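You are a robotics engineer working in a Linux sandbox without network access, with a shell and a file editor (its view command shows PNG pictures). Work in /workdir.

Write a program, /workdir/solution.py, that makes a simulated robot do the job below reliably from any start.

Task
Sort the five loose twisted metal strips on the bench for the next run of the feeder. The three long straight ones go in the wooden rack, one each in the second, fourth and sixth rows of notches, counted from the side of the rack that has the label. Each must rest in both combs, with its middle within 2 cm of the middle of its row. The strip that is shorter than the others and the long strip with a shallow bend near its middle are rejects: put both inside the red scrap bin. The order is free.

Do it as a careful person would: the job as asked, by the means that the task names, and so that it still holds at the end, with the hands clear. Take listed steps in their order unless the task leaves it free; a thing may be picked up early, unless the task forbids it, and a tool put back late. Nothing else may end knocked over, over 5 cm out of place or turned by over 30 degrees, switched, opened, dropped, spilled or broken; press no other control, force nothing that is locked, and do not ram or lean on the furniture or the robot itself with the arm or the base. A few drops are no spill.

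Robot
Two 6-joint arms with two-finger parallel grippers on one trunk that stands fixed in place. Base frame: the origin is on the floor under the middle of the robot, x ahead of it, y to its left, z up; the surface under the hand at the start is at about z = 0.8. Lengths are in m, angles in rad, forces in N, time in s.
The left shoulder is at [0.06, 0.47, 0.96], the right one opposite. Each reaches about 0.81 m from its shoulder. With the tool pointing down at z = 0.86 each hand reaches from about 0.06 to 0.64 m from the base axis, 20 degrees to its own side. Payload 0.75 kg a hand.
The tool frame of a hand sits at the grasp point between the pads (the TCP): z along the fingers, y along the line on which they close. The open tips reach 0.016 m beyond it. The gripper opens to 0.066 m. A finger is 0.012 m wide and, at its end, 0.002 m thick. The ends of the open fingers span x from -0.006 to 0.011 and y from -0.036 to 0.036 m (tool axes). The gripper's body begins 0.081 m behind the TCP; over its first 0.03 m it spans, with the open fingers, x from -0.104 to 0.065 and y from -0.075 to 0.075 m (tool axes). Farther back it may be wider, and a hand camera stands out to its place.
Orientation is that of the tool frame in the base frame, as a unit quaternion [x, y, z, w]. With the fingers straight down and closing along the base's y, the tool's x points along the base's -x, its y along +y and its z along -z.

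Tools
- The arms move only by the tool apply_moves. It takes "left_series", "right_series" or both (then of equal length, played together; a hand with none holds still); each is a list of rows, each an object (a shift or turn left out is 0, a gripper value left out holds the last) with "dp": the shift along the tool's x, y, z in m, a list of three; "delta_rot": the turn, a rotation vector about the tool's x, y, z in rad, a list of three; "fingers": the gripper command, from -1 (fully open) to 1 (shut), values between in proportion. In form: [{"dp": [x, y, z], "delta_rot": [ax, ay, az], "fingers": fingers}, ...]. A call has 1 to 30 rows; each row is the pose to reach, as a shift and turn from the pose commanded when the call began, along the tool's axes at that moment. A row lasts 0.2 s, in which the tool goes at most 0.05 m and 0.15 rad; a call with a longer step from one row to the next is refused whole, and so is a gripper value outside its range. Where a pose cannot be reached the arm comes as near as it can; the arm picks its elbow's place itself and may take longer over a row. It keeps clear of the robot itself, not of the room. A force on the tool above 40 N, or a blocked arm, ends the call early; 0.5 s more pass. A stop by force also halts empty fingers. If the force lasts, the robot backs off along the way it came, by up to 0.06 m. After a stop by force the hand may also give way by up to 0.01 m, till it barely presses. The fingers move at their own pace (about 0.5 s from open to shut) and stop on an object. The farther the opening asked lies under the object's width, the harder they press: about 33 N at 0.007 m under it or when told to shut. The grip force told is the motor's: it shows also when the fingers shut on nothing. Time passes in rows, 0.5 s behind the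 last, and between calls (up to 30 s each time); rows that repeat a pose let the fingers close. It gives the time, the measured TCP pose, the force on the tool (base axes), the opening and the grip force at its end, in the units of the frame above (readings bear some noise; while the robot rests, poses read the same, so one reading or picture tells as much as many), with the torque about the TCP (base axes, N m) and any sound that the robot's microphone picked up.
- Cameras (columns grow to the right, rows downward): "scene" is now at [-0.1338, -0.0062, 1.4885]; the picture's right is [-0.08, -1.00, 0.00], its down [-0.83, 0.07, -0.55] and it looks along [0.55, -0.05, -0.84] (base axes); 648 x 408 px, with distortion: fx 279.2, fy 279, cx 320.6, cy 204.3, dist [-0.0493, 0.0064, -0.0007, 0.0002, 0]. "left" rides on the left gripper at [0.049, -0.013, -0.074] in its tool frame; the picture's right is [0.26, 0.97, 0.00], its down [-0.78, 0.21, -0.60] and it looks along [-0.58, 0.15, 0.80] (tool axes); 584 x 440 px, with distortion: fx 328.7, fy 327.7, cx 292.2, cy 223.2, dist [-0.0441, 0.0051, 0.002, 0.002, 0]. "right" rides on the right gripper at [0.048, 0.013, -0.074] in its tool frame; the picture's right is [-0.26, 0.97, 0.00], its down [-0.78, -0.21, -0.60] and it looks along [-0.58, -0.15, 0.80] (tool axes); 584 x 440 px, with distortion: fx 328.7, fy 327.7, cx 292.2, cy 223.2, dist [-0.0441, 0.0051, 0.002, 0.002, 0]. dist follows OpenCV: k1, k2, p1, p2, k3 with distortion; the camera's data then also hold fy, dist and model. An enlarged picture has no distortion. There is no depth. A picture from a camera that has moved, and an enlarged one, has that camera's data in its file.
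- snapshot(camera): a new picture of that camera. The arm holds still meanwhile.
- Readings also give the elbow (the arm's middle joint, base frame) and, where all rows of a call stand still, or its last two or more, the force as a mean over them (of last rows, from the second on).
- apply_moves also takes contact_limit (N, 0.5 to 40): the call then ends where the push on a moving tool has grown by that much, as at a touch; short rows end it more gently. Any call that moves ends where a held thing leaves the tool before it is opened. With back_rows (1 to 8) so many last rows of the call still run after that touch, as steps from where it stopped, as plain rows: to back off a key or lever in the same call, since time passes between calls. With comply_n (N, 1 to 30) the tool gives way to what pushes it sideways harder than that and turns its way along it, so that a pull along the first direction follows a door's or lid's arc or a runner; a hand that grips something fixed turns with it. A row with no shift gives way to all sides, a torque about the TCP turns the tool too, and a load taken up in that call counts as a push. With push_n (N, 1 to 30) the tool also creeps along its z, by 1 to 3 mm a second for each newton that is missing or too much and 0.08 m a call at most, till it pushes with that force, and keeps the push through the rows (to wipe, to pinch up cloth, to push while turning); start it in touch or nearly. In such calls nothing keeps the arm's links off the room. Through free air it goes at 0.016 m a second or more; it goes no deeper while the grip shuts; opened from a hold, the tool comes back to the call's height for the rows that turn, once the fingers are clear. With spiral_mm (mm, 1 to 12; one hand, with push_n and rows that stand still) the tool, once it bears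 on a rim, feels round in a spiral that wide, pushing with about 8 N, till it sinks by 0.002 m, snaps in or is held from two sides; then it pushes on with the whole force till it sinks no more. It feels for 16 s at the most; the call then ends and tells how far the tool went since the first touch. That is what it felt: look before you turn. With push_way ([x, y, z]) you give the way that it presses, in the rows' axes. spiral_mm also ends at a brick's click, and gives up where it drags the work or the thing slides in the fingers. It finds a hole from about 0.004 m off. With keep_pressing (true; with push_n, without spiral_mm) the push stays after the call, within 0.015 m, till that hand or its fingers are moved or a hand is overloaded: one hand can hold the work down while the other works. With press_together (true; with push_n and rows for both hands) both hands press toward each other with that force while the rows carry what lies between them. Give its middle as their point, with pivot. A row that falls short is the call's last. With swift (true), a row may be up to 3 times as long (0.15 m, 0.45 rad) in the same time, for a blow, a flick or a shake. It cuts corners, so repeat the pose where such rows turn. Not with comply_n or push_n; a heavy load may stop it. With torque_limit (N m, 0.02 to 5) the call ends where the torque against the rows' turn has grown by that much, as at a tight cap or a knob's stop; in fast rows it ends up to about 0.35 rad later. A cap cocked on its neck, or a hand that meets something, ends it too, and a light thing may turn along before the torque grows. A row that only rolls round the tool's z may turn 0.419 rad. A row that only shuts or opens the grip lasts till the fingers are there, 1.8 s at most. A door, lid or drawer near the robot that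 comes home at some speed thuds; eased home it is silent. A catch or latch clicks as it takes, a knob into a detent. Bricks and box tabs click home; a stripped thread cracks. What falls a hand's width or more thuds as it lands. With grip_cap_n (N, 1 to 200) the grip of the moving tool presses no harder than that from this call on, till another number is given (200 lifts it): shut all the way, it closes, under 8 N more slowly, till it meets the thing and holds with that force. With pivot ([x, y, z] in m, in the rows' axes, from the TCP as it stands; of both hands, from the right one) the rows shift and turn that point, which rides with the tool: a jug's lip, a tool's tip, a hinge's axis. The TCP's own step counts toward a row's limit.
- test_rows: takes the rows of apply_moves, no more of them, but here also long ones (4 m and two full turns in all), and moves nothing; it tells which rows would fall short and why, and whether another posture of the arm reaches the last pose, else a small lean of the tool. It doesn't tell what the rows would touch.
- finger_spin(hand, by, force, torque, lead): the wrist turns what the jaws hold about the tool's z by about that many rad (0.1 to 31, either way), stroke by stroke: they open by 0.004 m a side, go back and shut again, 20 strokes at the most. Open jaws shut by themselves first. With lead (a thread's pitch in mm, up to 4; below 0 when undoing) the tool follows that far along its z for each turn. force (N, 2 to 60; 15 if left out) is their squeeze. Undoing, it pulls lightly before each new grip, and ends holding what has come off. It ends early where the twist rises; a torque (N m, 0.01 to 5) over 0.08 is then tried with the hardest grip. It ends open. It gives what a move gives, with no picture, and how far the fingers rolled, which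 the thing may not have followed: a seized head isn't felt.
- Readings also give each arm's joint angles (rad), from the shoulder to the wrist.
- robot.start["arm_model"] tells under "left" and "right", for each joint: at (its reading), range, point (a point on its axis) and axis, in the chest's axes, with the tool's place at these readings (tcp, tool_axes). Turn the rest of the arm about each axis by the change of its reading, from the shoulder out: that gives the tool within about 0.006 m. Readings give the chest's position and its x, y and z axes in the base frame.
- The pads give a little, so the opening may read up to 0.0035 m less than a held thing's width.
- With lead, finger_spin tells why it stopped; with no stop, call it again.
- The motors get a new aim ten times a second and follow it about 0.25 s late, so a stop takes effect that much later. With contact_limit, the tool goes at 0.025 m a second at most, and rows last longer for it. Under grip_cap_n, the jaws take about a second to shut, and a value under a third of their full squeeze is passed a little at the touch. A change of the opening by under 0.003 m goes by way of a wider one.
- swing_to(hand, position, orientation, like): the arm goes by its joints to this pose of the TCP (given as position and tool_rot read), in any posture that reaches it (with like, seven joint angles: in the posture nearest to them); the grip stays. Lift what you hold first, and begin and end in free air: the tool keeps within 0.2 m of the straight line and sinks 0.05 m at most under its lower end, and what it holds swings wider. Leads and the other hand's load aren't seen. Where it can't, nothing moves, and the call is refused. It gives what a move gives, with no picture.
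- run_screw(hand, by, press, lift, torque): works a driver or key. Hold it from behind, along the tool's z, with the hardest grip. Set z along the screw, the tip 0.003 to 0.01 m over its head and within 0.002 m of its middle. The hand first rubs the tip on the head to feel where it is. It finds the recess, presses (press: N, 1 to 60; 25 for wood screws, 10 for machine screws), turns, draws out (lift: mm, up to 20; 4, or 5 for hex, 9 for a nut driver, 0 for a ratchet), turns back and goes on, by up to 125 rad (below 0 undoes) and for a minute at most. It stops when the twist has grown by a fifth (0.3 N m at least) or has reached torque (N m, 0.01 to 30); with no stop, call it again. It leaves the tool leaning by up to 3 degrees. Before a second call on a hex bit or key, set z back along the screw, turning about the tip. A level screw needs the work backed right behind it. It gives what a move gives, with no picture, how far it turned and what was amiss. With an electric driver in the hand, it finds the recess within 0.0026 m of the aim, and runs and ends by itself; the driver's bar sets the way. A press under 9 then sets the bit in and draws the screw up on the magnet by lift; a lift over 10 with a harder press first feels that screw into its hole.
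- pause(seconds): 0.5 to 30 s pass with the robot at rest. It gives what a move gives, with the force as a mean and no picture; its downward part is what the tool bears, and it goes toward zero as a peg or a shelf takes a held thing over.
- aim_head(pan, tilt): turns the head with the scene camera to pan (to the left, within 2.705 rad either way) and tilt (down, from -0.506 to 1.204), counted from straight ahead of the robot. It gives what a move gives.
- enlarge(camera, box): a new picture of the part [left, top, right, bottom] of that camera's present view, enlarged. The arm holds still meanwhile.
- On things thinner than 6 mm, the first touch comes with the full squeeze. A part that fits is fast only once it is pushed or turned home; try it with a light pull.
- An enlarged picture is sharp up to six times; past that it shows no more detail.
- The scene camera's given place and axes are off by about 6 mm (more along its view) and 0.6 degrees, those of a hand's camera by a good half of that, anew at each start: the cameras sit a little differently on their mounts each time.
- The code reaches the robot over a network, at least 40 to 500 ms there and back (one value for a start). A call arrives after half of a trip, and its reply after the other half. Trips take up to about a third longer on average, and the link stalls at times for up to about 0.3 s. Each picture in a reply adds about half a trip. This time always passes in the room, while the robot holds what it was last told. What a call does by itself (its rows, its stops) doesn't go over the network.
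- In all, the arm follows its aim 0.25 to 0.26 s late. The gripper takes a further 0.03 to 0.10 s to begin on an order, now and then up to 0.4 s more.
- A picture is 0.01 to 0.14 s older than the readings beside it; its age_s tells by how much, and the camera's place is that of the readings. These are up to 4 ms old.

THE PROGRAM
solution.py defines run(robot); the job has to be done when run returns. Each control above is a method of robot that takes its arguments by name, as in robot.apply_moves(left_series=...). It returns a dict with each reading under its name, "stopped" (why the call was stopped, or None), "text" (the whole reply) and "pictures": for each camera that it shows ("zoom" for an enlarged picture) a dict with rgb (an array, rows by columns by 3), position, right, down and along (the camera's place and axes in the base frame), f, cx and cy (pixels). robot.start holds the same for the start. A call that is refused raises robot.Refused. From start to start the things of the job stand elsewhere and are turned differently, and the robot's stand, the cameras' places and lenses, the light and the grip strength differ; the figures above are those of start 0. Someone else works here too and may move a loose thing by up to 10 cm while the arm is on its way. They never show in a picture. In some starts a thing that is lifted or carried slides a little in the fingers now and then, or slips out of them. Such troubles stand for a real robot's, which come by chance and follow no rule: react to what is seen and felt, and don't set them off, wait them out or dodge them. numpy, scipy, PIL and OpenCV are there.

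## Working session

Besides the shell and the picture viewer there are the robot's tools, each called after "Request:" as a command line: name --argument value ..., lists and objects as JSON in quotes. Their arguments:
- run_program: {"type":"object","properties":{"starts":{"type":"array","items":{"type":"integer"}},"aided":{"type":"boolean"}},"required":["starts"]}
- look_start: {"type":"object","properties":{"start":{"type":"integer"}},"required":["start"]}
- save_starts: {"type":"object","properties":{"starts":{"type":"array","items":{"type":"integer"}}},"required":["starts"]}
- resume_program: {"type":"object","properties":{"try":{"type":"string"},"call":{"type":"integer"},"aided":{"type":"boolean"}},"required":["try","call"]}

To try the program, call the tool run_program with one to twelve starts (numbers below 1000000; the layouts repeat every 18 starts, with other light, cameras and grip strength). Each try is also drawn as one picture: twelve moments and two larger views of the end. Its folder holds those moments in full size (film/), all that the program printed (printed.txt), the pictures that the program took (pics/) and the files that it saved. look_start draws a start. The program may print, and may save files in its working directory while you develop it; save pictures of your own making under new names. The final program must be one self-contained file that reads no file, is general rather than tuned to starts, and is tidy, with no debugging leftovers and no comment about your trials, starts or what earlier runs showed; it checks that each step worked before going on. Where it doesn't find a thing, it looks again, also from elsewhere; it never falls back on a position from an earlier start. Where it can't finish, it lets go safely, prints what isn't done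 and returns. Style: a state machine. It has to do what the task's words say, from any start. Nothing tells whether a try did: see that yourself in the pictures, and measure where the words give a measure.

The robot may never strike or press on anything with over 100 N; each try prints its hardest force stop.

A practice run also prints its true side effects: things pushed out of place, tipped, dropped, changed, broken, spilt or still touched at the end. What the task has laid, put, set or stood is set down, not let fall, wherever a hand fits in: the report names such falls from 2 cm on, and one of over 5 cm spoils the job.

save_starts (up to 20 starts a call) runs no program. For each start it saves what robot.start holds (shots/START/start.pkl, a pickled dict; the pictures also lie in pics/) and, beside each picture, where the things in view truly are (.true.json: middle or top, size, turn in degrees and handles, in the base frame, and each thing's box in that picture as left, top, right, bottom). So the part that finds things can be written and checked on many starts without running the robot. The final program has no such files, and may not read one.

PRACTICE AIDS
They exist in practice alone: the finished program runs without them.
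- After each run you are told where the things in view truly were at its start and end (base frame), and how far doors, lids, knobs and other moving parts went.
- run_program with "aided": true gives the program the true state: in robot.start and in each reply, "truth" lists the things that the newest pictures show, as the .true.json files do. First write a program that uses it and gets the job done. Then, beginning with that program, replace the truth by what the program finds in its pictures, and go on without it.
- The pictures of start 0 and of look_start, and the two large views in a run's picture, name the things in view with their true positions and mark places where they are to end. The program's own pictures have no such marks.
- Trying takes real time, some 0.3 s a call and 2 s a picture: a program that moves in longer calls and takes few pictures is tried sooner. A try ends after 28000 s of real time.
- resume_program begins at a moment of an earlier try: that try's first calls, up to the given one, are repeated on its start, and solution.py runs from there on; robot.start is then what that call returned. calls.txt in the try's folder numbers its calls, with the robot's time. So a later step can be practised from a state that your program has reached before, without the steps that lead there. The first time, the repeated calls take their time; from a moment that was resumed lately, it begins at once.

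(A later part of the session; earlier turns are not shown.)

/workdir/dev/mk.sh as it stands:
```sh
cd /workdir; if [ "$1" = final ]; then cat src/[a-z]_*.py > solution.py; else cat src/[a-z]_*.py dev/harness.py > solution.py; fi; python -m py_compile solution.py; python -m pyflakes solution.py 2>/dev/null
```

```bash
cd /workdir && cat src/g_planner.py dev/harness.py; sh dev/mk.sh
```

```text
# ---------------------------------------------------------------- planning

def excess(value, free, scale):
    """A cost that is nil up to free, and one at scale beyond it."""
    return np.maximum((value - free) / scale, 0) ** 2


class Relief:
    """A map of how high the things on the bench stand."""

    STEP, ORIGIN, SHAPE = 0.002, np.array([-0.1, -0.9]), np.array([550, 850])

    def __init__(self, things):
        self.maps = {0: np.full(self.SHAPE, BENCH_Z, np.float32)}
        for thing in things:
            tops = thing.tops()
            np.maximum.at(self.maps[0].ravel(), self.cells(tops), tops[:, 2])

    def cells(self, points):
        index = np.clip(((points[..., :2] - self.ORIGIN) / self.STEP).astype(np.int32), 0, self.SHAPE - 1)
        return index[..., 0] * self.SHAPE[1] + index[..., 1]

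    def depth(self, points, margins):
        """For each margin: how far each point lies under the highest thing within that margin of it."""
        cells, sizes = self.cells(points), [round(margin / self.STEP) for margin in margins]
        for size in set(sizes) - set(self.maps):
            self.maps[size] = cv2.dilate(self.maps[0], disc(2 * size + 1))
        return np.array([self.maps[size].ravel()[cells] - points[..., 2] for size in sizes])


class RowGoal:
    """A row of the rack.

    A goal has the height to come in at, the opening for letting go, and by how much the
    strip may be let go too high. Its poses() gives poses for a strip, what they cost,
    and the points, riding with the strip, that must stay clear of things.
    """

    hover, opening, give = 0.030, 0.015, 0.0005

    def __init__(self, rack, row):
        self.fixture, self.row = rack, row

    def poses(self, strip):
        along, roll = options(np.linspace(-0.009, 0.009, 7), np.arange(-0.8, 0.81, 0.1))
        seat = Rack.seat(self.row)
        poses = self.fixture.pose @ frames(seat[0], along, seat[2], self.fixture.heading(strip), roll)
        return poses, excess(abs(along), 0, 0.005) + excess(abs(roll), 0, 0.8), strip.axis([-0.15, 0.15])


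class BinGoal:
    """Anywhere along the bin, as near its floor as the hand can get."""

    hover, opening, give = BIN_TOP + 0.015, 0.026, 0.006

    def __init__(self, scrap_bin):
        self.fixture = scrap_bin

    def poses(self, strip):
        spare = BIN_HALF[1] - strip.length / 2 - 0.020
        aside, along, roll = options(np.arange(-0.06, 0.061, 0.004), (-spare, 0, spare), np.arange(-0.7, 0.71, 0.1))
        poses = self.fixture.pose @ frames(aside, along, BIN_WALL + STRIP_RADIUS + 0.003,
                                           self.fixture.heading(strip), roll)
        return poses, excess(abs(roll), 0, 0.8), strip.axis(strip.stations(spare=0.005))


class BenchGoal:
    """An open spot on the bench, from which the strip is easy to take up again."""

    hover, opening, give, fixture = 0.040, 0.015, 0.002, None

    @staticmethod
    def poses(strip):
        x, y, roll = options(np.arange(0.25, 0.46, 0.02), np.arange(-0.36, 0.17, 0.04), np.arange(-0.6, 0.61, 0.2))
        poses = frames(x, y, BENCH_Z + STRIP_RADIUS + 0.002, np.copysign(np.pi / 2, strip.pose[1, 0]), roll)
        wanted = -0.30 if strip.kind == "straight" else 0.12
        costs = excess(abs(x - 0.33), 0, 0.06) + excess(abs(y - wanted), 0, 0.06) + excess(abs(roll), 0, 0.8)
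        room = [side * aside * strip.level[:3, 1] + Z * up
                for side in (-1, 1) for aside, up in ((0.01, 0.005), (0.05, 0.06))]
        return poses, costs, (strip.axis(strip.stations(0.016))[:, None] + room).reshape(-1, 3)


class Planner:
    """Finds grasps, ways, views and poses for letting go, for one arm among some things."""

    OPENING, PINCH, PINCH_HEIGHT, MOST_COST = 0.026, 0.014, 0.003, 150
    MARGINS, MARGIN_COSTS = np.array([0.016, 0.012, 0.008, 0.006, 0.004]), np.array([0, 1, 4, 9, 25])

    def __init__(self, arm, things):
        self.arm, self.relief = arm, Relief(things)

    def limb(self, tools):
        """The wrists and elbows that go with tool poses, with the elbow up."""
        wrists = tools[:, :3, 3] - WRIST_LENGTH * tools[:, :3, 2]
        line = wrists - self.arm.shoulder
        span = np.linalg.norm(line, axis=1, keepdims=True)
        along = (span ** 2 + UPPER_ARM ** 2 - FOREARM ** 2) / (2 * span)
        up = unit(np.cross(np.cross(line, Z), line)) * np.sqrt(np.maximum(UPPER_ARM ** 2 - along ** 2, 0))
        return wrists, self.arm.shoulder + unit(line) * along + up

    def strain(self, tools):
        """The cost of poses that stretch the arm, or bring its wrist near a limit or straight."""
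        wrists, elbows = self.limb(tools)
        span = np.linalg.norm(wrists - self.arm.shoulder, axis=1)
        forearm, fingers = unit(wrists - elbows), tools[:, :3, 2]
        hinge = unit(np.cross(forearm, fingers))
        bend, twist, roll = np.arccos(np.clip([(forearm * fingers).sum(1),
                                               (hinge * unit(np.cross(Z, wrists - self.arm.shoulder))).sum(1),
                                               (hinge * tools[:, :3, 1]).sum(1)], -1, 1))
        return (excess(span, 0.50, 0.04) + excess(span, 0.565, 0.003) + excess(span, 0.17, -0.005)
                + excess(bend, 0.55, -0.05) + excess(bend, 1.85, 0.03) + excess(twist, 0.9, 0.08)
                + excess(roll, 2.4, 0.06) + excess(roll, 0, 4))

    def lifts(self, tools, opening, margins, load=None):
        """For each margin: how far each pose must rise to keep it. Fingers and load may rest on things."""
        margins = np.array(margins)
        wrists, elbows = self.limb(tools)
        forearm = wrists[:, None] + np.linspace(0, 0.6, 10)[:, None] * (elbows - wrists)[:, None]
        fingers = np.vstack([finger_points(side, opening) for side in (-1, 1)])
        needs = [self.relief.depth(carry(tools, BODY), margins).max(2) + margins[:, None],
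                 self.relief.depth(forearm - Z * FOREARM_RADIUS, margins + FOREARM_RADIUS).max(2) + margins[:, None],
                 self.relief.depth(carry(tools, fingers), margins - 0.003).max(2)]
        if load is not None:
            needs.append(self.relief.depth(carry(tools, load) - Z * STRIP_RADIUS, margins + 0.006).max(2))
        return np.maximum(np.max(needs, axis=0), 0)

    def eased(self, tools, opening, give, load=None):
        """The poses, raised where more room is worth it, and what room and rise cost."""
        lifts = self.lifts(tools, opening, self.MARGINS, load)
        costs = self.MARGIN_COSTS[:, None] + excess(lifts, 0, give) + excess(lifts, 0.036, 0.0005)
        best = costs.argmin(0), np.arange(len(tools))
        return frames(z=lifts[best]) @ tools, costs[best]

    def grasps(self, strip, bias):
        """Tool poses that pinch the tape where it lies flat against the pads, cheapest first, with their costs.

        Pads that reach only part of the way down the tape meet it askew, so the hand is turned to suit.
        bias(tools) is a further cost.
        """
        rolls = np.arange(-0.6, 0.61, 0.075)
        flip, turn, pitch, roll = options((0, np.pi), range(-3, 5), np.arange(-0.75, 0.76, 0.25), rolls)
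        flat = (np.pi / 2 + roll - strip.level_phase) / TWIST
        station = flat % HALF_TWIST + (turn - 1) * HALF_TWIST
        places = strip.axis(station)
        under = -self.relief.depth(places, [0])[0]
        corner = 0.005 * np.abs(np.sin(pitch)) + (self.PINCH / 2 + 0.002) * np.abs(np.sin(roll))
        overlap = np.clip((under - 0.002 - corner) / np.cos(pitch) / np.cos(roll), -0.005, 0.010)
        askew = TWIST * np.maximum(STRIP_RADIUS - 0.001 - overlap, 0) / 2
        tools = (strip.level @ frames(yaw=strip.slant(station), roll=roll + np.pi)
                 @ frames(yaw=flip + askew, pitch=pitch) @ frames(-PAD_X, 0, overlap - TIP_Z))
        tools[:, :3, 3] += places - strip.middle
        tools, costs = self.eased(tools, self.OPENING, 0.0005)
        costs += (self.strain(tools) + self.strain(frames(z=0.08) @ tools) / 2 + excess(abs(pitch), 0, 0.2)
                  + excess(abs(station), 0, 0.025) + excess(abs(station), strip.length / 2 - 0.04, 0.002)
                  + excess(overlap, 0.0075, -0.0012) + excess(abs(roll), 0, 0.5) + bias(tools))
        best = costs.reshape(-1, len(rolls)).argmin(1) + np.arange(0, len(costs), len(rolls))
        best = best[np.argsort(costs[best])]
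        return list(zip(tools[best], costs[best]))

    def release(self, strip, tool, goal, bound=MOST_COST):
        """The best pose for letting go of a strip that the tool holds like this, and its cost; or None."""
        poses, costs, load = goal.poses(strip)
        tools = poses @ invert(strip.level) @ tool
        costs = costs + (self.strain(tools) + self.strain(frames(z=goal.hover) @ tools)) / 2
        tools, costs = tools[costs < bound], costs[costs < bound]
        if not len(tools):
            return None
        tools, more = self.eased(tools, goal.opening, goal.give, carry(invert(tool), load))
        best = np.argmin(costs + more)
        return (tools[best], (costs + more)[best]) if (costs + more)[best] < bound else None

    def grasp(self, strip, goal, bias):
        """The best grasp for taking a strip to a goal, or None."""
        best, bound = None, self.MOST_COST
        for tool, cost in self.grasps(strip, bias):
            release = self.release(strip, tool, goal, bound - cost - 0.5)
            if release:
                best, bound = tool, cost + release[1]
        return best

    def way(self, pose, load=None):
        """Motor angles that lead up, across and down to a pose, as low as the things allow."""
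        arm, here = self.arm, self.arm.tool()
        level = min(here[2, 3], pose[2, 3])
        for _ in range(12):
            start, end = (shifted(low, Z * max(level - low[2, 3], 0)) for low in (here, pose))
            rise, top = arm.straight(arm.q, start), arm.posture(end)
            descent = None if top is None else arm.straight(top, pose)
            if not (rise and descent):
                break
            across = np.linspace(rise[-1], top, 30)
            lowered = frames(z=-0.012) @ np.array([arm.tool(q) for q in across])
            lift = self.lifts(lowered, arm.opening, [0.014], load).max()
            if not lift:
                return [*rise, *across, *descent]
            level += lift + 0.004
        raise Setback(f"the {arm.hand} arm has no clear way")

    def facing(self, target, distances, height):
        """Tool poses, well above everything, from which the hand's camera looks toward a target."""
        low, high = (1.2, -0.7, -0.7, distances[0]), (5.1, 0.7, 0.7, distances[1])
        yaw, roll, pitch, distance = np.random.default_rng(0).uniform(low, high, (1500, 4)).T
        tools = frames(yaw=yaw, roll=roll + np.pi, pitch=pitch)
        cameras = tools @ self.arm.mount
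        sight = unit(cameras[:, :3, 2] - 0.35 * cameras[:, :3, 1])
        tools[:, :3, 3] = target - distance[:, None] * sight - cameras[:, :3, 3]
        hand = carry(tools, np.vstack([BODY, Z * TIP_Z]))
        return tools[(self.strain(tools) < 3) & (hand[..., 2].min(1) > height)
                     & (hand[..., 0].max(1) < max(HAND_LIMIT_X, target[0] + 0.02))
                     & (self.lifts(tools, FULL_OPENING, [0.07])[0] == 0)]

    def vantages(self, target, distances, height, count):
        """Well spread poses for looking at a target, in a good order for going round them."""
        postures = [q for q in map(self.arm.posture, self.facing(target, distances, height)[:50]) if q is not None]
        chosen = sorted(postures, key=lambda q: np.linalg.norm(q - self.arm.q))[:1]
        while len(chosen) < min(count, len(postures)):
            chosen.append(max(postures, key=lambda q: np.linalg.norm(q - np.array(chosen), axis=1).min()))
        tour = [self.arm.q]
        while chosen:
            tour.append(chosen.pop(np.argmin([np.linalg.norm(q - tour[-1]) for q in chosen])))
        return [self.arm.tool(q) for q in tour[1:]]

    def lookouts(self, points, count):
        """A few different poses from which the hand's camera sees the most of some points, from high up."""
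        tools = self.facing(points.mean(0), (0.2, 0.42), 0.92)
        cameras = tools @ self.arm.mount
        rays = cameras[:, None, :3, 3] - points
        right, down, along = np.moveaxis(-rays @ cameras[:, :3, :3], -1, 0)
        past_fingers = (down < -0.3 * along) | (np.abs(right) < 0.25 * along)
        framed = (np.abs(right) < 0.8 * along) & (np.abs(down) < 0.62 * along) & past_fingers
        lines = points + np.multiply.outer(np.arange(0.03, 0.25, 0.008), unit(rays))
        clear = self.relief.depth(lines, [0.004])[0].max(0) < 0
        costs = (-10 * (framed & clear).mean(1) + 5 * np.linalg.norm(rays.mean(1), axis=1)
                 + 4 * np.abs(unit(rays.mean(1))[:, 0]) + self.strain(tools) / 5)
        chosen = []
        for tool in tools[np.argsort(costs)]:
            apart = all(np.linalg.norm(gap(tool, other)[:3]) > 0.06 for other in chosen)
            if len(chosen) < count and apart and self.arm.posture(tool) is not None:
                chosen.append(tool)
        return chosen

# ---- dev harness
import pickle as _pk, time as _tm, traceback as _tb, functools as _ft
np.set_printoptions(linewidth=200,suppress=True,precision=1)
class Rec:
    def __init__(s, robot):
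        s._r=robot; s.start=robot.start; s.Refused=robot.Refused; s.log=[('start',{},robot.start)]; s.truth=robot.start.get('truth'); s.t=0; s.f=open('trace.txt','w')
    def __getattr__(s,name):
        f=getattr(s._r,name)
        def call(**kw):
            r=f(**kw); s.log.append((name,kw,r)); s.t=r.get('time',s.t)
            if r.get('truth'): s.truth=r['truth']
            if r.get('stopped'): s.say('   STOP',r['stopped'])
            for k in r:
                if 'sound' in k and r[k]: s.say('   SOUND',r[k])
            return r
        return call
    def note(s,*a): s.log.append(('note',a,{}))
    def say(s,*a): print(*a,file=s.f,flush=True)
def _d(s):
    a=s.pose[:3,0]*np.sign(s.pose[1,0])
    return f"{s.kind[:3]}({s.middle[0]*1e3:.0f},{s.middle[1]*1e3:.0f},{s.middle[2]*1e3:.0f} y{np.degrees(np.arctan2(a[1],a[0])):.1f} p{np.degrees(a[2]):.0f})"
def _T(R,near=None):
    T=[t for t in R.truth or [] if 'twisted' in t['name']]
    if near is not None and T: T=[min(T,key=lambda t:np.linalg.norm(t['centre']-near))]
    return ' '.join(f"T{t['name'][:2]}({t['centre'][0]*1e3:.0f},{t['centre'][1]*1e3:.0f},{t['centre'][2]*1e3:.0f} y{t['yaw']%180:.0f})" for t in T)
def _rack(R):
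    g=[t for t in R.truth or [] if 'fourth rack' in t['name']]
    if g: R.rk=np.r_[np.array(g[0]['top'][:2])*1e3,g[0]['yaw']]
    return R.__dict__.get('rk')
def run(robot):
    R=Rec(robot); last={}
    v0=Cell.view
    def view(c,viewer,picture):
        first=viewer not in c.tints; v=v0(c,viewer,picture)
        if not first: R.note('view',last.get('state'),v.pose,v.bench_tint,np.packbits(v.covered),viewer.tool() if viewer in c.arms else None,c.rack.place.copy() if c.rack else np.zeros(3),c.bin.place.copy() if c.bin else np.zeros(3),dict(truth=R.truth,strip=J.strip and dict(J.strip.__dict__),held=J.held and dict(J.held.__dict__),tool=J.arm and J.arm.tool()))
        return v
    Cell.view=view
    m0=Strip.match
    def match(s,vs): last['m']=m0(s,vs); return last['m']
    Strip.match=match
    mv0=Arm.move
    def move(a,pose,speed=0.012,learn=True):
        mv0(a,pose,speed,learn)
        if not learn: g=gap(pose,a.tool()); R.say('   end miss',g[:3]*1e3,np.degrees(g[3:]),'F',a.reply[a.hand+'_force'])
    Arm.move=move
    t0=Cell.track
    def track(c,f,v,least=0.0):
        w=t0(c,f,v,least)
        if w is None or w>.0015: R.say('   track',type(f).__name__,w)
        return w
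    Cell.track=track
    def wrap(name):
        f=getattr(Job,name)
        @_ft.wraps(f)
        def g(j):
            last['state']=name; c=j.cell; r0=_rack(R); t=_tm.process_time(); n=len(R.log); err=''
            try: return f(j)
            except Exception as e: err='!! '+str(e)[:70]; raise
            finally:
                x=''
                if name=='check_bin': x=' '.join(map(_d,c.binned))+' '+' '.join(_T(R,s.middle) for s in c.binned)
                if name in('survey','search'): x=' '.join(map(_d,c.loose))+f' R{list(c.racked)} B{len(c.binned)}'
                if name=='calibrate' and R.truth:
                    T0={t['name']:t for t in R.start['truth']}
                    x=f"off rack {(carry(c.rack.pose,c.rack.seat(4))-T0['fourth rack groove']['top'])[:2]*1e3} bin {(c.bin.place[:2]-T0['red scrap bin']['centre'][:2])*1e3}"
                if name in('choose','approach') and j.grasp_pose is not None and j.goal and j.strip:
                    h=invert(j.grasp_pose)@j.strip.pose; x=f"{_d(j.strip)} {j.arm.hand[0]} {type(j.goal).__name__}{getattr(j.goal,'row','')} lean{np.int32(np.degrees(j.grasp_pose[:2,2]))} h{h[:3,3]*1e3} y{np.degrees(h[1,0]/h[0,0]):.0f} m{last.get('m',0):.2f} "+_T(R,j.strip.middle)
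                if name in('grasp','lift','align') and j.held:
                    h=j.held.pose; s=j.held.carried(j.arm.tool()); x=f"w{j.arm.opening*1e3:.1f} h{h[:3,3]*1e3} y{np.degrees(h[1,0]/h[0,0]):.1f} p{np.degrees(h[2,0]/h[0,0]):.1f}"
                    if name!='grasp': x+=f" m{last['m']:.2f} {_d(s)} {_T(R,s.middle)}"
                    if name=='align': x+=f" rel lean{np.int32(np.degrees(j.release_pose[:2,2]))} z{(j.release_pose@h)[2,3]*1e3:.0f}"
                if name=='lay': x=_d(j.strip)+' '+_T(R,j.strip.middle)
                if name=='inspect' and c.strips:
                    s=min(c.strips,key=lambda s:np.linalg.norm(s.middle-j.strip.middle)); x=f"{_d(s)} m{last['m']:.2f} {'LOOSE' if s in c.loose else 'ok'} {_T(R,s.middle)}"
                r1=_rack(R)
                if r0 is not None and r1 is not None and np.abs(r1-r0).max()>1.5: x+=f' RACK MOVED {r1-r0}'
                R.say(f'{n} {R.t:.0f}s c{_tm.process_time()-t:.0f} {name}',x,err)
        setattr(Job,name,g)
    for n in 'locate calibrate survey choose approach grasp lift carry align stand_by lay inspect check_bin search recover let_go'.split(): wrap(n)
    J=Job.__new__(Job); J.strip=J.held=J.arm=None; J.__init__(R)
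    try: J.run()
    except Exception: print(_tb.format_exc()[-1500:])
    finally: _pk.dump(R.log,open('log.pkl','wb')); print('picks',J.picks,'time',R.t)
```

Request:
run_program --starts '[101,202,303,404,505,606,707,808,909,1010,1111,1212]' --aided true

```text
start 101: the program ran to its end; ended at 588 s after 302 calls; force stops 2, the hardest at 40 N; side effects: none; picture: runs/014_start101/film.png
truly, at the start (base frame, m): twisted metal strip middle [0.425, -0.325, 0.809], turned -90.0 degrees; sixth rack groove top [0.64, -0.28, 0.824], turned -90.0 degrees; twisted metal strip middle [0.332, -0.322, 0.809], turned -90.0 degrees; fourth rack groove top [0.58, -0.28, 0.824], turned -90.0 degrees; twisted metal strip middle [0.207, -0.275, 0.809], turned -90.0 degrees; second rack groove top [0.52, -0.28, 0.824], turned -90.0 degrees; short twisted strip middle [0.236, 0.197, 0.809], turned 98.0 degrees; red scrap bin middle [0.525, 0.129, 0.862], turned 1.0 degrees; bent twisted strip middle [0.373, 0.119, 0.809], turned 98.0 degrees; second tube brush tuft middle [0.471, 0.402, 0.814], slid to -0.0 (shut 0.0, open 0.002); first tube brush tuft middle [0.479, 0.402, 0.814], slid to -0.0 (shut 0.0, open 0.002); red emergency stop middle [0.628, 0.458, 0.892], slid to 0.0 (shut 0.0, open 0.008); third tube brush tuft middle [0.471, 0.402, 0.806], slid to -0.0 (shut 0.0, open 0.002); fourth tube brush tuft middle [0.479, 0.402, 0.806], slid to -0.0 (shut 0.0, open 0.002); black lift switch middle [0.628, 0.525, 0.876], turned to 0.0 degrees (shut 0.0, open 60.0); brass push rod middle [0.524, 0.55, 0.81], turned -89.0 degrees
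truly, at the end (base frame, m): twisted metal strip middle [0.64, -0.28, 0.833], turned -90.0 degrees; sixth rack groove top [0.64, -0.28, 0.824], turned -90.0 degrees; twisted metal strip middle [0.581, -0.28, 0.833], turned -90.0 degrees; fourth rack groove top [0.58, -0.28, 0.824], turned -90.0 degrees; twisted metal strip middle [0.519, -0.282, 0.833], turned -90.0 degrees; second rack groove top [0.52, -0.28, 0.824], turned -90.0 degrees; short twisted strip middle [0.572, 0.165, 0.813], turned 85.0 degrees; red scrap bin middle [0.527, 0.127, 0.862], turned 0.0 degrees; bent twisted strip middle [0.502, 0.185, 0.872], turned 85.0 degrees; second tube brush tuft middle [0.471, 0.402, 0.814], slid to -0.0 (shut 0.0, open 0.002); first tube brush tuft middle [0.479, 0.402, 0.814], slid to -0.0 (shut 0.0, open 0.002); third tube brush tuft middle [0.471, 0.402, 0.806], slid to -0.0 (shut 0.0, open 0.002); fourth tube brush tuft middle [0.479, 0.402, 0.806], slid to -0.0 (shut 0.0, open 0.002); red emergency stop middle [0.628, 0.458, 0.892], slid to 0.0 (shut 0.0, open 0.008); brass push rod middle [0.524, 0.55, 0.81], turned -89.0 degrees; black lift switch middle [0.628, 0.525, 0.876], turned to 0.0 degrees (shut 0.0, open 60.0)
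truly, parts that move: second tube brush tuft slides from 0 (shut) to 2 (open) mm: -0 at the start, -0 to -0 on the way, -0 at the end; first tube brush tuft slides from 0 (shut) to 2 (open) mm: -0 at the start, -0 to -0 on the way, -0 at the end; red emergency stop slides from 0 (shut) to 8 (open) mm: 0 at the start, 0 to 0 on the way, 0 at the end; third tube brush tuft slides from 0 (shut) to 2 (open) mm: -0 at the start, -0 to -0 on the way, -0 at the end; fourth tube brush tuft slides from 0 (shut) to 2 (open) mm: -0 at the start, -0 to -0 on the way, -0 at the end; black lift switch turns from 0 (shut) to 60 (open) degrees: 0 at the start, 0 to 0 on the way, 0 at the end; black pusher bar slides from 0 (shut) to 68 (open) mm: 0 at the start, 0 to 0 on the way, 0 at the end; green feed button slides from 0 (shut) to 5 (open) mm: -0 at the start, -0 to -0 on the way, -0 at the end
lay: the left arm stopped: stopped in row 6 (left hand): the force on the tool passed its limit at 40 N (the readings are from after the stop); the commanded pose is now the measured one
lift: the strip in the fingers cannot be made out
lift: the strip in the fingers cannot be made out
lift: the strip in the fingers cannot be made out
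lay: the left arm stopped: stopped in row 8 (left hand): the force on the tool passed its limit at 40 N (the readings are from after the stop); the commanded pose is now the measured one
Done: three strips are racked, two are in the bin.
picks 5 time 583.3

start 202: the program ran to its end; ended at 452 s after 233 calls; force stops 0; side effects: none; picture: runs/014_start202/film.png
truly, at the start (base frame, m): twisted metal strip middle [0.438, -0.36, 0.809], turned -90.0 degrees; sixth rack groove top [0.64, -0.33, 0.824], turned -90.0 degrees; twisted metal strip middle [0.313, -0.356, 0.809], turned -90.0 degrees; fourth rack groove top [0.58, -0.33, 0.824], turned -90.0 degrees; twisted metal strip middle [0.247, -0.345, 0.809], turned -90.0 degrees; second rack groove top [0.52, -0.33, 0.824], turned -90.0 degrees; short twisted strip middle [0.231, 0.027, 0.809], turned 92.0 degrees; red scrap bin middle [0.52, 0.07, 0.862], turned 0.0 degrees; bent twisted strip middle [0.372, -0.022, 0.809], turned 77.0 degrees; red emergency stop middle [0.628, 0.408, 0.892], slid to 0.0 (shut 0.0, open 0.008); black lift switch middle [0.628, 0.475, 0.876], turned to 0.0 degrees (shut 0.0, open 60.0); second tube brush tuft middle [0.471, 0.352, 0.814], slid to -0.0 (shut 0.0, open 0.002); first tube brush tuft middle [0.479, 0.352, 0.814], slid to -0.0 (shut 0.0, open 0.002); brass push rod middle [0.524, 0.5, 0.81], turned -89.0 degrees; third tube brush tuft middle [0.471, 0.352, 0.806], slid to -0.0 (shut 0.0, open 0.002); green feed button middle [0.628, 0.54, 0.87], slid to -0.0 (shut 0.0, open 0.005)
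truly, at the end (base frame, m): twisted metal strip middle [0.639, -0.33, 0.833], turned -90.0 degrees; sixth rack groove top [0.64, -0.33, 0.824], turned -90.0 degrees; twisted metal strip middle [0.58, -0.329, 0.833], turned -90.0 degrees; fourth rack groove top [0.58, -0.33, 0.824], turned -90.0 degrees; twisted metal strip middle [0.52, -0.332, 0.833], turned -90.0 degrees; second rack groove top [0.52, -0.33, 0.824], turned -90.0 degrees; short twisted strip middle [0.561, 0.113, 0.813], turned 90.0 degrees; red scrap bin middle [0.52, 0.07, 0.862], turned 0.0 degrees; bent twisted strip middle [0.535, 0.078, 0.813], turned 93.0 degrees; second tube brush tuft middle [0.471, 0.352, 0.814], slid to -0.0 (shut 0.0, open 0.002); first tube brush tuft middle [0.479, 0.352, 0.814], slid to -0.0 (shut 0.0, open 0.002); third tube brush tuft middle [0.471, 0.352, 0.806], slid to -0.0 (shut 0.0, open 0.002); brass push rod middle [0.524, 0.5, 0.81], turned -89.0 degrees; red emergency stop middle [0.628, 0.408, 0.892], slid to 0.0 (shut 0.0, open 0.008); black lift switch middle [0.628, 0.475, 0.876], turned to 0.0 degrees (shut 0.0, open 60.0); green feed button middle [0.628, 0.54, 0.87], slid to -0.0 (shut 0.0, open 0.005)
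truly, parts that move: red emergency stop slides from 0 (shut) to 8 (open) mm: 0 at the start, 0 to 0 on the way, 0 at the end; black lift switch turns from 0 (shut) to 60 (open) degrees: 0 at the start, 0 to 0 on the way, 0 at the end; second tube brush tuft slides from 0 (shut) to 2 (open) mm: -0 at the start, -0 to -0 on the way, -0 at the end; first tube brush tuft slides from 0 (shut) to 2 (open) mm: -0 at the start, -0 to -0 on the way, -0 at the end; third tube brush tuft slides from 0 (shut) to 2 (open) mm: -0 at the start, -0 to -0 on the way, -0 at the end; green feed button slides from 0 (shut) to 5 (open) mm: -0 at the start, -0 to -0 on the way, -0 at the end; fourth tube brush tuft slides from 0 (shut) to 2 (open) mm: -0 at the start, -0 to -0 on the way, -0 at the end; black pusher bar slides from 0 (shut) to 68 (open) mm: 0 at the start, 0 to 0 on the way, 0 at the end
Done: three strips are racked, two are in the bin.
picks 5 time 447.0

start 303: the program ran to its end; ended at 451 s after 238 calls; force stops 0; side effects: none; picture: runs/014_start303/film.png
truly, at the start (base frame, m): twisted metal strip middle [0.41, -0.33, 0.809], turned -90.0 degrees; sixth rack groove top [0.64, -0.28, 0.824], turned -90.0 degrees; twisted metal strip middle [0.342, -0.326, 0.809], turned -90.0 degrees; fourth rack groove top [0.58, -0.28, 0.824], turned -90.0 degrees; twisted metal strip middle [0.257, -0.323, 0.809], turned -90.0 degrees; second rack groove top [0.52, -0.28, 0.824], turned -90.0 degrees; short twisted strip middle [0.309, 0.084, 0.809], turned 91.0 degrees; red scrap bin middle [0.516, 0.14, 0.862], turned -180.0 degrees; bent twisted strip middle [0.362, 0.08, 0.809], turned -93.0 degrees; second tube brush tuft middle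 [0.471, 0.402, 0.814], slid to -0.0 (shut 0.0, open 0.002); first tube brush tuft middle [0.479, 0.402, 0.814], slid to -0.0 (shut 0.0, open 0.002); red emergency stop middle [0.628, 0.458, 0.892], slid to 0.0 (shut 0.0, open 0.008); third tube brush tuft middle [0.471, 0.402, 0.806], slid to -0.0 (shut 0.0, open 0.002); fourth tube brush tuft middle [0.479, 0.402, 0.806], slid to -0.0 (shut 0.0, open 0.002); black lift switch middle [0.628, 0.525, 0.876], turned to 0.0 degrees (shut 0.0, open 60.0); brass push rod middle [0.524, 0.55, 0.81], turned -89.0 degrees
truly, at the end (base frame, m): twisted metal strip middle [0.653, -0.278, 0.833], turned -89.0 degrees; sixth rack groove top [0.653, -0.279, 0.824], turned -89.0 degrees; twisted metal strip middle [0.593, -0.277, 0.833], turned -89.0 degrees; fourth rack groove top [0.593, -0.28, 0.824], turned -89.0 degrees; twisted metal strip middle [0.532, -0.282, 0.833], turned -89.0 degrees; second rack groove top [0.533, -0.281, 0.824], turned -89.0 degrees; short twisted strip middle [0.582, 0.182, 0.813], turned 91.0 degrees; red scrap bin middle [0.516, 0.14, 0.862], turned -180.0 degrees; bent twisted strip middle [0.566, 0.155, 0.813], turned -90.0 degrees; second tube brush tuft middle [0.471, 0.402, 0.814], slid to -0.0 (shut 0.0, open 0.002); first tube brush tuft middle [0.479, 0.402, 0.814], slid to -0.0 (shut 0.0, open 0.002); third tube brush tuft middle [0.471, 0.402, 0.806], slid to -0.0 (shut 0.0, open 0.002); red emergency stop middle [0.628, 0.458, 0.892], slid to 0.0 (shut 0.0, open 0.008); brass push rod middle [0.524, 0.55, 0.81], turned -89.0 degrees; pliers middle [0.571, -0.533, 0.808], turned 0.0 degrees; black lift switch middle [0.628, 0.525, 0.876], turned to 0.0 degrees (shut 0.0, open 60.0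)
truly, parts that move: second tube brush tuft slides from 0 (shut) to 2 (open) mm: -0 at the start, -0 to -0 on the way, -0 at the end; first tube brush tuft slides from 0 (shut) to 2 (open) mm: -0 at the start, -0 to -0 on the way, -0 at the end; red emergency stop slides from 0 (shut) to 8 (open) mm: 0 at the start, 0 to 0 on the way, 0 at the end; third tube brush tuft slides from 0 (shut) to 2 (open) mm: -0 at the start, -0 to -0 on the way, -0 at the end; fourth tube brush tuft slides from 0 (shut) to 2 (open) mm: -0 at the start, -0 to -0 on the way, -0 at the end; black lift switch turns from 0 (shut) to 60 (open) degrees: 0 at the start, 0 to 0 on the way, 0 at the end; green feed button slides from 0 (shut) to 5 (open) mm: -0 at the start, -0 to -0 on the way, -0 at the end; wooden strip lift slides from 0 (shut) to 50 (open) mm: -0 at the start, -0 to -0 on the way, -0 at the end
Done: three strips are racked, two are in the bin.
picks 5 time 446.5

start 404: the program ran to its end; ended at 449 s after 236 calls; force stops 0; side effects: none; picture: runs/014_start404/film.png
truly, at the start (base frame, m): twisted metal strip middle [0.441, -0.285, 0.809], turned -90.0 degrees; sixth rack groove top [0.64, -0.23, 0.824], turned -90.0 degrees; twisted metal strip middle [0.35, -0.28, 0.809], turned -90.0 degrees; fourth rack groove top [0.58, -0.23, 0.824], turned -90.0 degrees; twisted metal strip middle [0.272, -0.266, 0.809], turned -90.0 degrees; second rack groove top [0.52, -0.23, 0.824], turned -90.0 degrees; short twisted strip middle [0.26, 0.177, 0.809], turned 94.0 degrees; red scrap bin middle [0.52, 0.17, 0.862], turned 0.0 degrees; bent twisted strip middle [0.378, 0.068, 0.809], turned -83.0 degrees; second tube brush tuft middle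 [0.471, 0.452, 0.814], slid to -0.0 (shut 0.0, open 0.002); first tube brush tuft middle [0.479, 0.452, 0.814], slid to -0.0 (shut 0.0, open 0.002); third tube brush tuft middle [0.471, 0.452, 0.806], slid to -0.0 (shut 0.0, open 0.002); red emergency stop middle [0.628, 0.508, 0.892], slid to 0.0 (shut 0.0, open 0.008); black lift switch middle [0.628, 0.575, 0.876], turned to 0.0 degrees (shut 0.0, open 60.0); pliers middle [0.571, -0.483, 0.808], turned 0.0 degrees; brass push rod middle [0.524, 0.6, 0.81], turned -89.0 degrees
truly, at the end (base frame, m): twisted metal strip middle [0.641, -0.234, 0.833], turned -90.0 degrees; sixth rack groove top [0.642, -0.23, 0.824], turned -90.0 degrees; twisted metal strip middle [0.581, -0.232, 0.833], turned -90.0 degrees; fourth rack groove top [0.582, -0.23, 0.824], turned -90.0 degrees; twisted metal strip middle [0.522, -0.232, 0.833], turned -90.0 degrees; second rack groove top [0.522, -0.23, 0.824], turned -90.0 degrees; short twisted strip middle [0.587, 0.213, 0.813], turned 90.0 degrees; red scrap bin middle [0.52, 0.17, 0.862], turned 0.0 degrees; bent twisted strip middle [0.566, 0.18, 0.813], turned -93.0 degrees; second tube brush tuft middle [0.471, 0.452, 0.814], slid to -0.0 (shut 0.0, open 0.002); first tube brush tuft middle [0.479, 0.452, 0.814], slid to -0.0 (shut 0.0, open 0.002); third tube brush tuft middle [0.471, 0.452, 0.806], slid to -0.0 (shut 0.0, open 0.002); red emergency stop middle [0.628, 0.508, 0.892], slid to 0.0 (shut 0.0, open 0.008); pliers middle [0.571, -0.483, 0.808], turned 0.0 degrees; black lift switch middle [0.628, 0.575, 0.876], turned to 0.0 degrees (shut 0.0, open 60.0); brass push rod middle [0.524, 0.6, 0.81], turned -89.0 degrees
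truly, parts that move: second tube brush tuft slides from 0 (shut) to 2 (open) mm: -0 at the start, -0 to -0 on the way, -0 at the end; first tube brush tuft slides from 0 (shut) to 2 (open) mm: -0 at the start, -0 to -0 on the way, -0 at the end; third tube brush tuft slides from 0 (shut) to 2 (open) mm: -0 at the start, -0 to -0 on the way, -0 at the end; red emergency stop slides from 0 (shut) to 8 (open) mm: 0 at the start, 0 to 0 on the way, 0 at the end; black lift switch turns from 0 (shut) to 60 (open) degrees: 0 at the start, 0 to 0 on the way, 0 at the end; green feed button slides from 0 (shut) to 5 (open) mm: -0 at the start, -0 to -0 on the way, -0 at the end; black pusher bar slides from 0 (shut) to 68 (open) mm: 0 at the start, 0 to 0 on the way, 0 at the end; fourth tube brush tuft slides from 0 (shut) to 2 (open) mm: -0 at the start, -0 to -0 on the way, -0 at the end
Done: three strips are racked, two are in the bin.
picks 5 time 443.8

start 505: the program ran to its end; ended at 466 s after 241 calls; force stops 0; side effects: none; picture: runs/014_start505/film.png
truly, at the start (base frame, m): twisted metal strip middle [0.443, -0.334, 0.809], turned -90.0 degrees; sixth rack groove top [0.64, -0.28, 0.824], turned -90.0 degrees; twisted metal strip middle [0.338, -0.329, 0.809], turned -90.0 degrees; fourth rack groove top [0.58, -0.28, 0.824], turned -90.0 degrees; twisted metal strip middle [0.231, -0.327, 0.809], turned -90.0 degrees; second rack groove top [0.52, -0.28, 0.824], turned -90.0 degrees; short twisted strip middle [0.262, 0.222, 0.809], turned 95.0 degrees; red scrap bin middle [0.522, 0.084, 0.862], turned -170.0 degrees; bent twisted strip middle [0.379, 0.12, 0.809], turned -90.0 degrees; second tube brush tuft middle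 [0.471, 0.402, 0.814], slid to -0.0 (shut 0.0, open 0.002); first tube brush tuft middle [0.479, 0.402, 0.814], slid to -0.0 (shut 0.0, open 0.002); third tube brush tuft middle [0.471, 0.402, 0.806], slid to -0.0 (shut 0.0, open 0.002); red emergency stop middle [0.628, 0.458, 0.892], slid to 0.0 (shut 0.0, open 0.008); brass push rod middle [0.524, 0.55, 0.81], turned -89.0 degrees; black lift switch middle [0.628, 0.525, 0.876], turned to 0.0 degrees (shut 0.0, open 60.0); wooden strip rack middle [0.565, -0.28, 0.816], turned -90.0 degrees
truly, at the end (base frame, m): twisted metal strip middle [0.638, -0.279, 0.833], turned -90.0 degrees; sixth rack groove top [0.639, -0.28, 0.824], turned -90.0 degrees; twisted metal strip middle [0.58, -0.278, 0.833], turned -90.0 degrees; fourth rack groove top [0.579, -0.28, 0.824], turned -90.0 degrees; twisted metal strip middle [0.518, -0.283, 0.833], turned -90.0 degrees; second rack groove top [0.519, -0.28, 0.824], turned -90.0 degrees; short twisted strip middle [0.565, 0.135, 0.813], turned 103.0 degrees; red scrap bin middle [0.532, 0.081, 0.862], turned -173.0 degrees; bent twisted strip middle [0.552, 0.06, 0.824], turned -99.0 degrees; second tube brush tuft middle [0.471, 0.402, 0.814], slid to -0.0 (shut 0.0, open 0.002); first tube brush tuft middle [0.479, 0.402, 0.814], slid to -0.0 (shut 0.0, open 0.002); third tube brush tuft middle [0.471, 0.402, 0.806], slid to -0.0 (shut 0.0, open 0.002); fourth tube brush tuft middle [0.479, 0.402, 0.806], slid to -0.0 (shut 0.0, open 0.002); red emergency stop middle [0.628, 0.458, 0.892], slid to 0.0 (shut 0.0, open 0.008); brass push rod middle [0.524, 0.55, 0.81], turned -89.0 degrees; pliers middle [0.571, -0.533, 0.808], turned 0.0 degrees
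truly, parts that move: second tube brush tuft slides from 0 (shut) to 2 (open) mm: -0 at the start, -0 to -0 on the way, -0 at the end; first tube brush tuft slides from 0 (shut) to 2 (open) mm: -0 at the start, -0 to -0 on the way, -0 at the end; third tube brush tuft slides from 0 (shut) to 2 (open) mm: -0 at the start, -0 to -0 on the way, -0 at the end; red emergency stop slides from 0 (shut) to 8 (open) mm: 0 at the start, 0 to 0 on the way, 0 at the end; black lift switch turns from 0 (shut) to 60 (open) degrees: 0 at the start, 0 to 0 on the way, 0 at the end; black pusher bar slides from 0 (shut) to 68 (open) mm: 0 at the start, 0 to 0 on the way, 0 at the end; green feed button slides from 0 (shut) to 5 (open) mm: -0 at the start, -0 to -0 on the way, -0 at the end; wooden strip lift slides from 0 (shut) to 50 (open) mm: -0 at the start, -0 to -0 on the way, -0 at the end
Done: three strips are racked, two are in the bin.
picks 5 time 461.2

start 606: the program ran to its end; ended at 462 s after 241 calls; force stops 0; side effects: none; picture: runs/014_start606/film.png
truly, at the start (base frame, m): twisted metal strip middle [0.42, -0.329, 0.809], turned -90.0 degrees; sixth rack groove top [0.64, -0.28, 0.824], turned -90.0 degrees; twisted metal strip middle [0.35, -0.33, 0.809], turned -90.0 degrees; fourth rack groove top [0.58, -0.28, 0.824], turned -90.0 degrees; twisted metal strip middle [0.229, -0.288, 0.809], turned -90.0 degrees; second rack groove top [0.52, -0.28, 0.824], turned -90.0 degrees; short twisted strip middle [0.278, 0.104, 0.809], turned -108.0 degrees; red scrap bin middle [0.533, 0.157, 0.862], turned -179.0 degrees; bent twisted strip middle [0.379, 0.12, 0.809], turned -90.0 degrees; second tube brush tuft middle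 [0.471, 0.402, 0.814], slid to -0.0 (shut 0.0, open 0.002); first tube brush tuft middle [0.479, 0.402, 0.814], slid to -0.0 (shut 0.0, open 0.002); third tube brush tuft middle [0.471, 0.402, 0.806], slid to -0.0 (shut 0.0, open 0.002); red emergency stop middle [0.628, 0.458, 0.892], slid to 0.0 (shut 0.0, open 0.008); brass push rod middle [0.524, 0.55, 0.81], turned -89.0 degrees; black lift switch middle [0.628, 0.525, 0.876], turned to 0.0 degrees (shut 0.0, open 60.0)
truly, at the end (base frame, m): twisted metal strip middle [0.639, -0.28, 0.833], turned -90.0 degrees; sixth rack groove top [0.64, -0.28, 0.824], turned -90.0 degrees; twisted metal strip middle [0.581, -0.28, 0.833], turned -90.0 degrees; fourth rack groove top [0.58, -0.28, 0.824], turned -90.0 degrees; twisted metal strip middle [0.52, -0.282, 0.833], turned -90.0 degrees; second rack groove top [0.52, -0.28, 0.824], turned -90.0 degrees; short twisted strip middle [0.577, 0.196, 0.813], turned -89.0 degrees; red scrap bin middle [0.533, 0.157, 0.862], turned -179.0 degrees; bent twisted strip middle [0.565, 0.151, 0.821], turned -89.0 degrees; second tube brush tuft middle [0.471, 0.402, 0.814], slid to -0.0 (shut 0.0, open 0.002); first tube brush tuft middle [0.479, 0.402, 0.814], slid to -0.0 (shut 0.0, open 0.002); third tube brush tuft middle [0.471, 0.402, 0.806], slid to -0.0 (shut 0.0, open 0.002); fourth tube brush tuft middle [0.479, 0.402, 0.806], slid to -0.0 (shut 0.0, open 0.002); red emergency stop middle [0.628, 0.458, 0.892], slid to 0.0 (shut 0.0, open 0.008); brass push rod middle [0.524, 0.55, 0.81], turned -89.0 degrees; pliers middle [0.571, -0.533, 0.808], turned 0.0 degrees
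truly, parts that move: second tube brush tuft slides from 0 (shut) to 2 (open) mm: -0 at the start, -0 to -0 on the way, -0 at the end; first tube brush tuft slides from 0 (shut) to 2 (open) mm: -0 at the start, -0 to -0 on the way, -0 at the end; third tube brush tuft slides from 0 (shut) to 2 (open) mm: -0 at the start, -0 to -0 on the way, -0 at the end; red emergency stop slides from 0 (shut) to 8 (open) mm: 0 at the start, 0 to 0 on the way, 0 at the end; black lift switch turns from 0 (shut) to 60 (open) degrees: 0 at the start, 0 to 0 on the way, 0 at the end; green feed button slides from 0 (shut) to 5 (open) mm: -0 at the start, -0 to -0 on the way, -0 at the end; fourth tube brush tuft slides from 0 (shut) to 2 (open) mm: -0 at the start, -0 to -0 on the way, -0 at the end; wooden strip lift slides from 0 (shut) to 50 (open) mm: -0 at the start, -0 to -0 on the way, -0 at the end
Done: three strips are racked, two are in the bin.
picks 5 time 457.3

start 707: the program ran to its end; ended at 465 s after 232 calls; force stops 0; side effects: none; picture: runs/014_start707/film.png
truly, at the start (base frame, m): twisted metal strip middle [0.434, -0.388, 0.809], turned -90.0 degrees; sixth rack groove top [0.64, -0.33, 0.824], turned -90.0 degrees; twisted metal strip middle [0.358, -0.382, 0.809], turned -90.0 degrees; fourth rack groove top [0.58, -0.33, 0.824], turned -90.0 degrees; twisted metal strip middle [0.231, -0.344, 0.809], turned -90.0 degrees; second rack groove top [0.52, -0.33, 0.824], turned -90.0 degrees; short twisted strip middle [0.241, 0.054, 0.809], turned 73.0 degrees; red scrap bin middle [0.53, 0.091, 0.862], turned -179.0 degrees; bent twisted strip middle [0.353, 0.083, 0.809], turned -94.0 degrees; second tube brush tuft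 middle [0.471, 0.352, 0.814], slid to -0.0 (shut 0.0, open 0.002); first tube brush tuft middle [0.479, 0.352, 0.814], slid to -0.0 (shut 0.0, open 0.002); third tube brush tuft middle [0.471, 0.352, 0.806], slid to -0.0 (shut 0.0, open 0.002); brass push rod middle [0.524, 0.5, 0.81], turned -89.0 degrees; red emergency stop middle [0.628, 0.408, 0.892], slid to 0.0 (shut 0.0, open 0.008); black lift switch middle [0.628, 0.475, 0.876], turned to 0.0 degrees (shut 0.0, open 60.0); green feed button middle [0.628, 0.54, 0.87], slid to -0.0 (shut 0.0, open 0.005)
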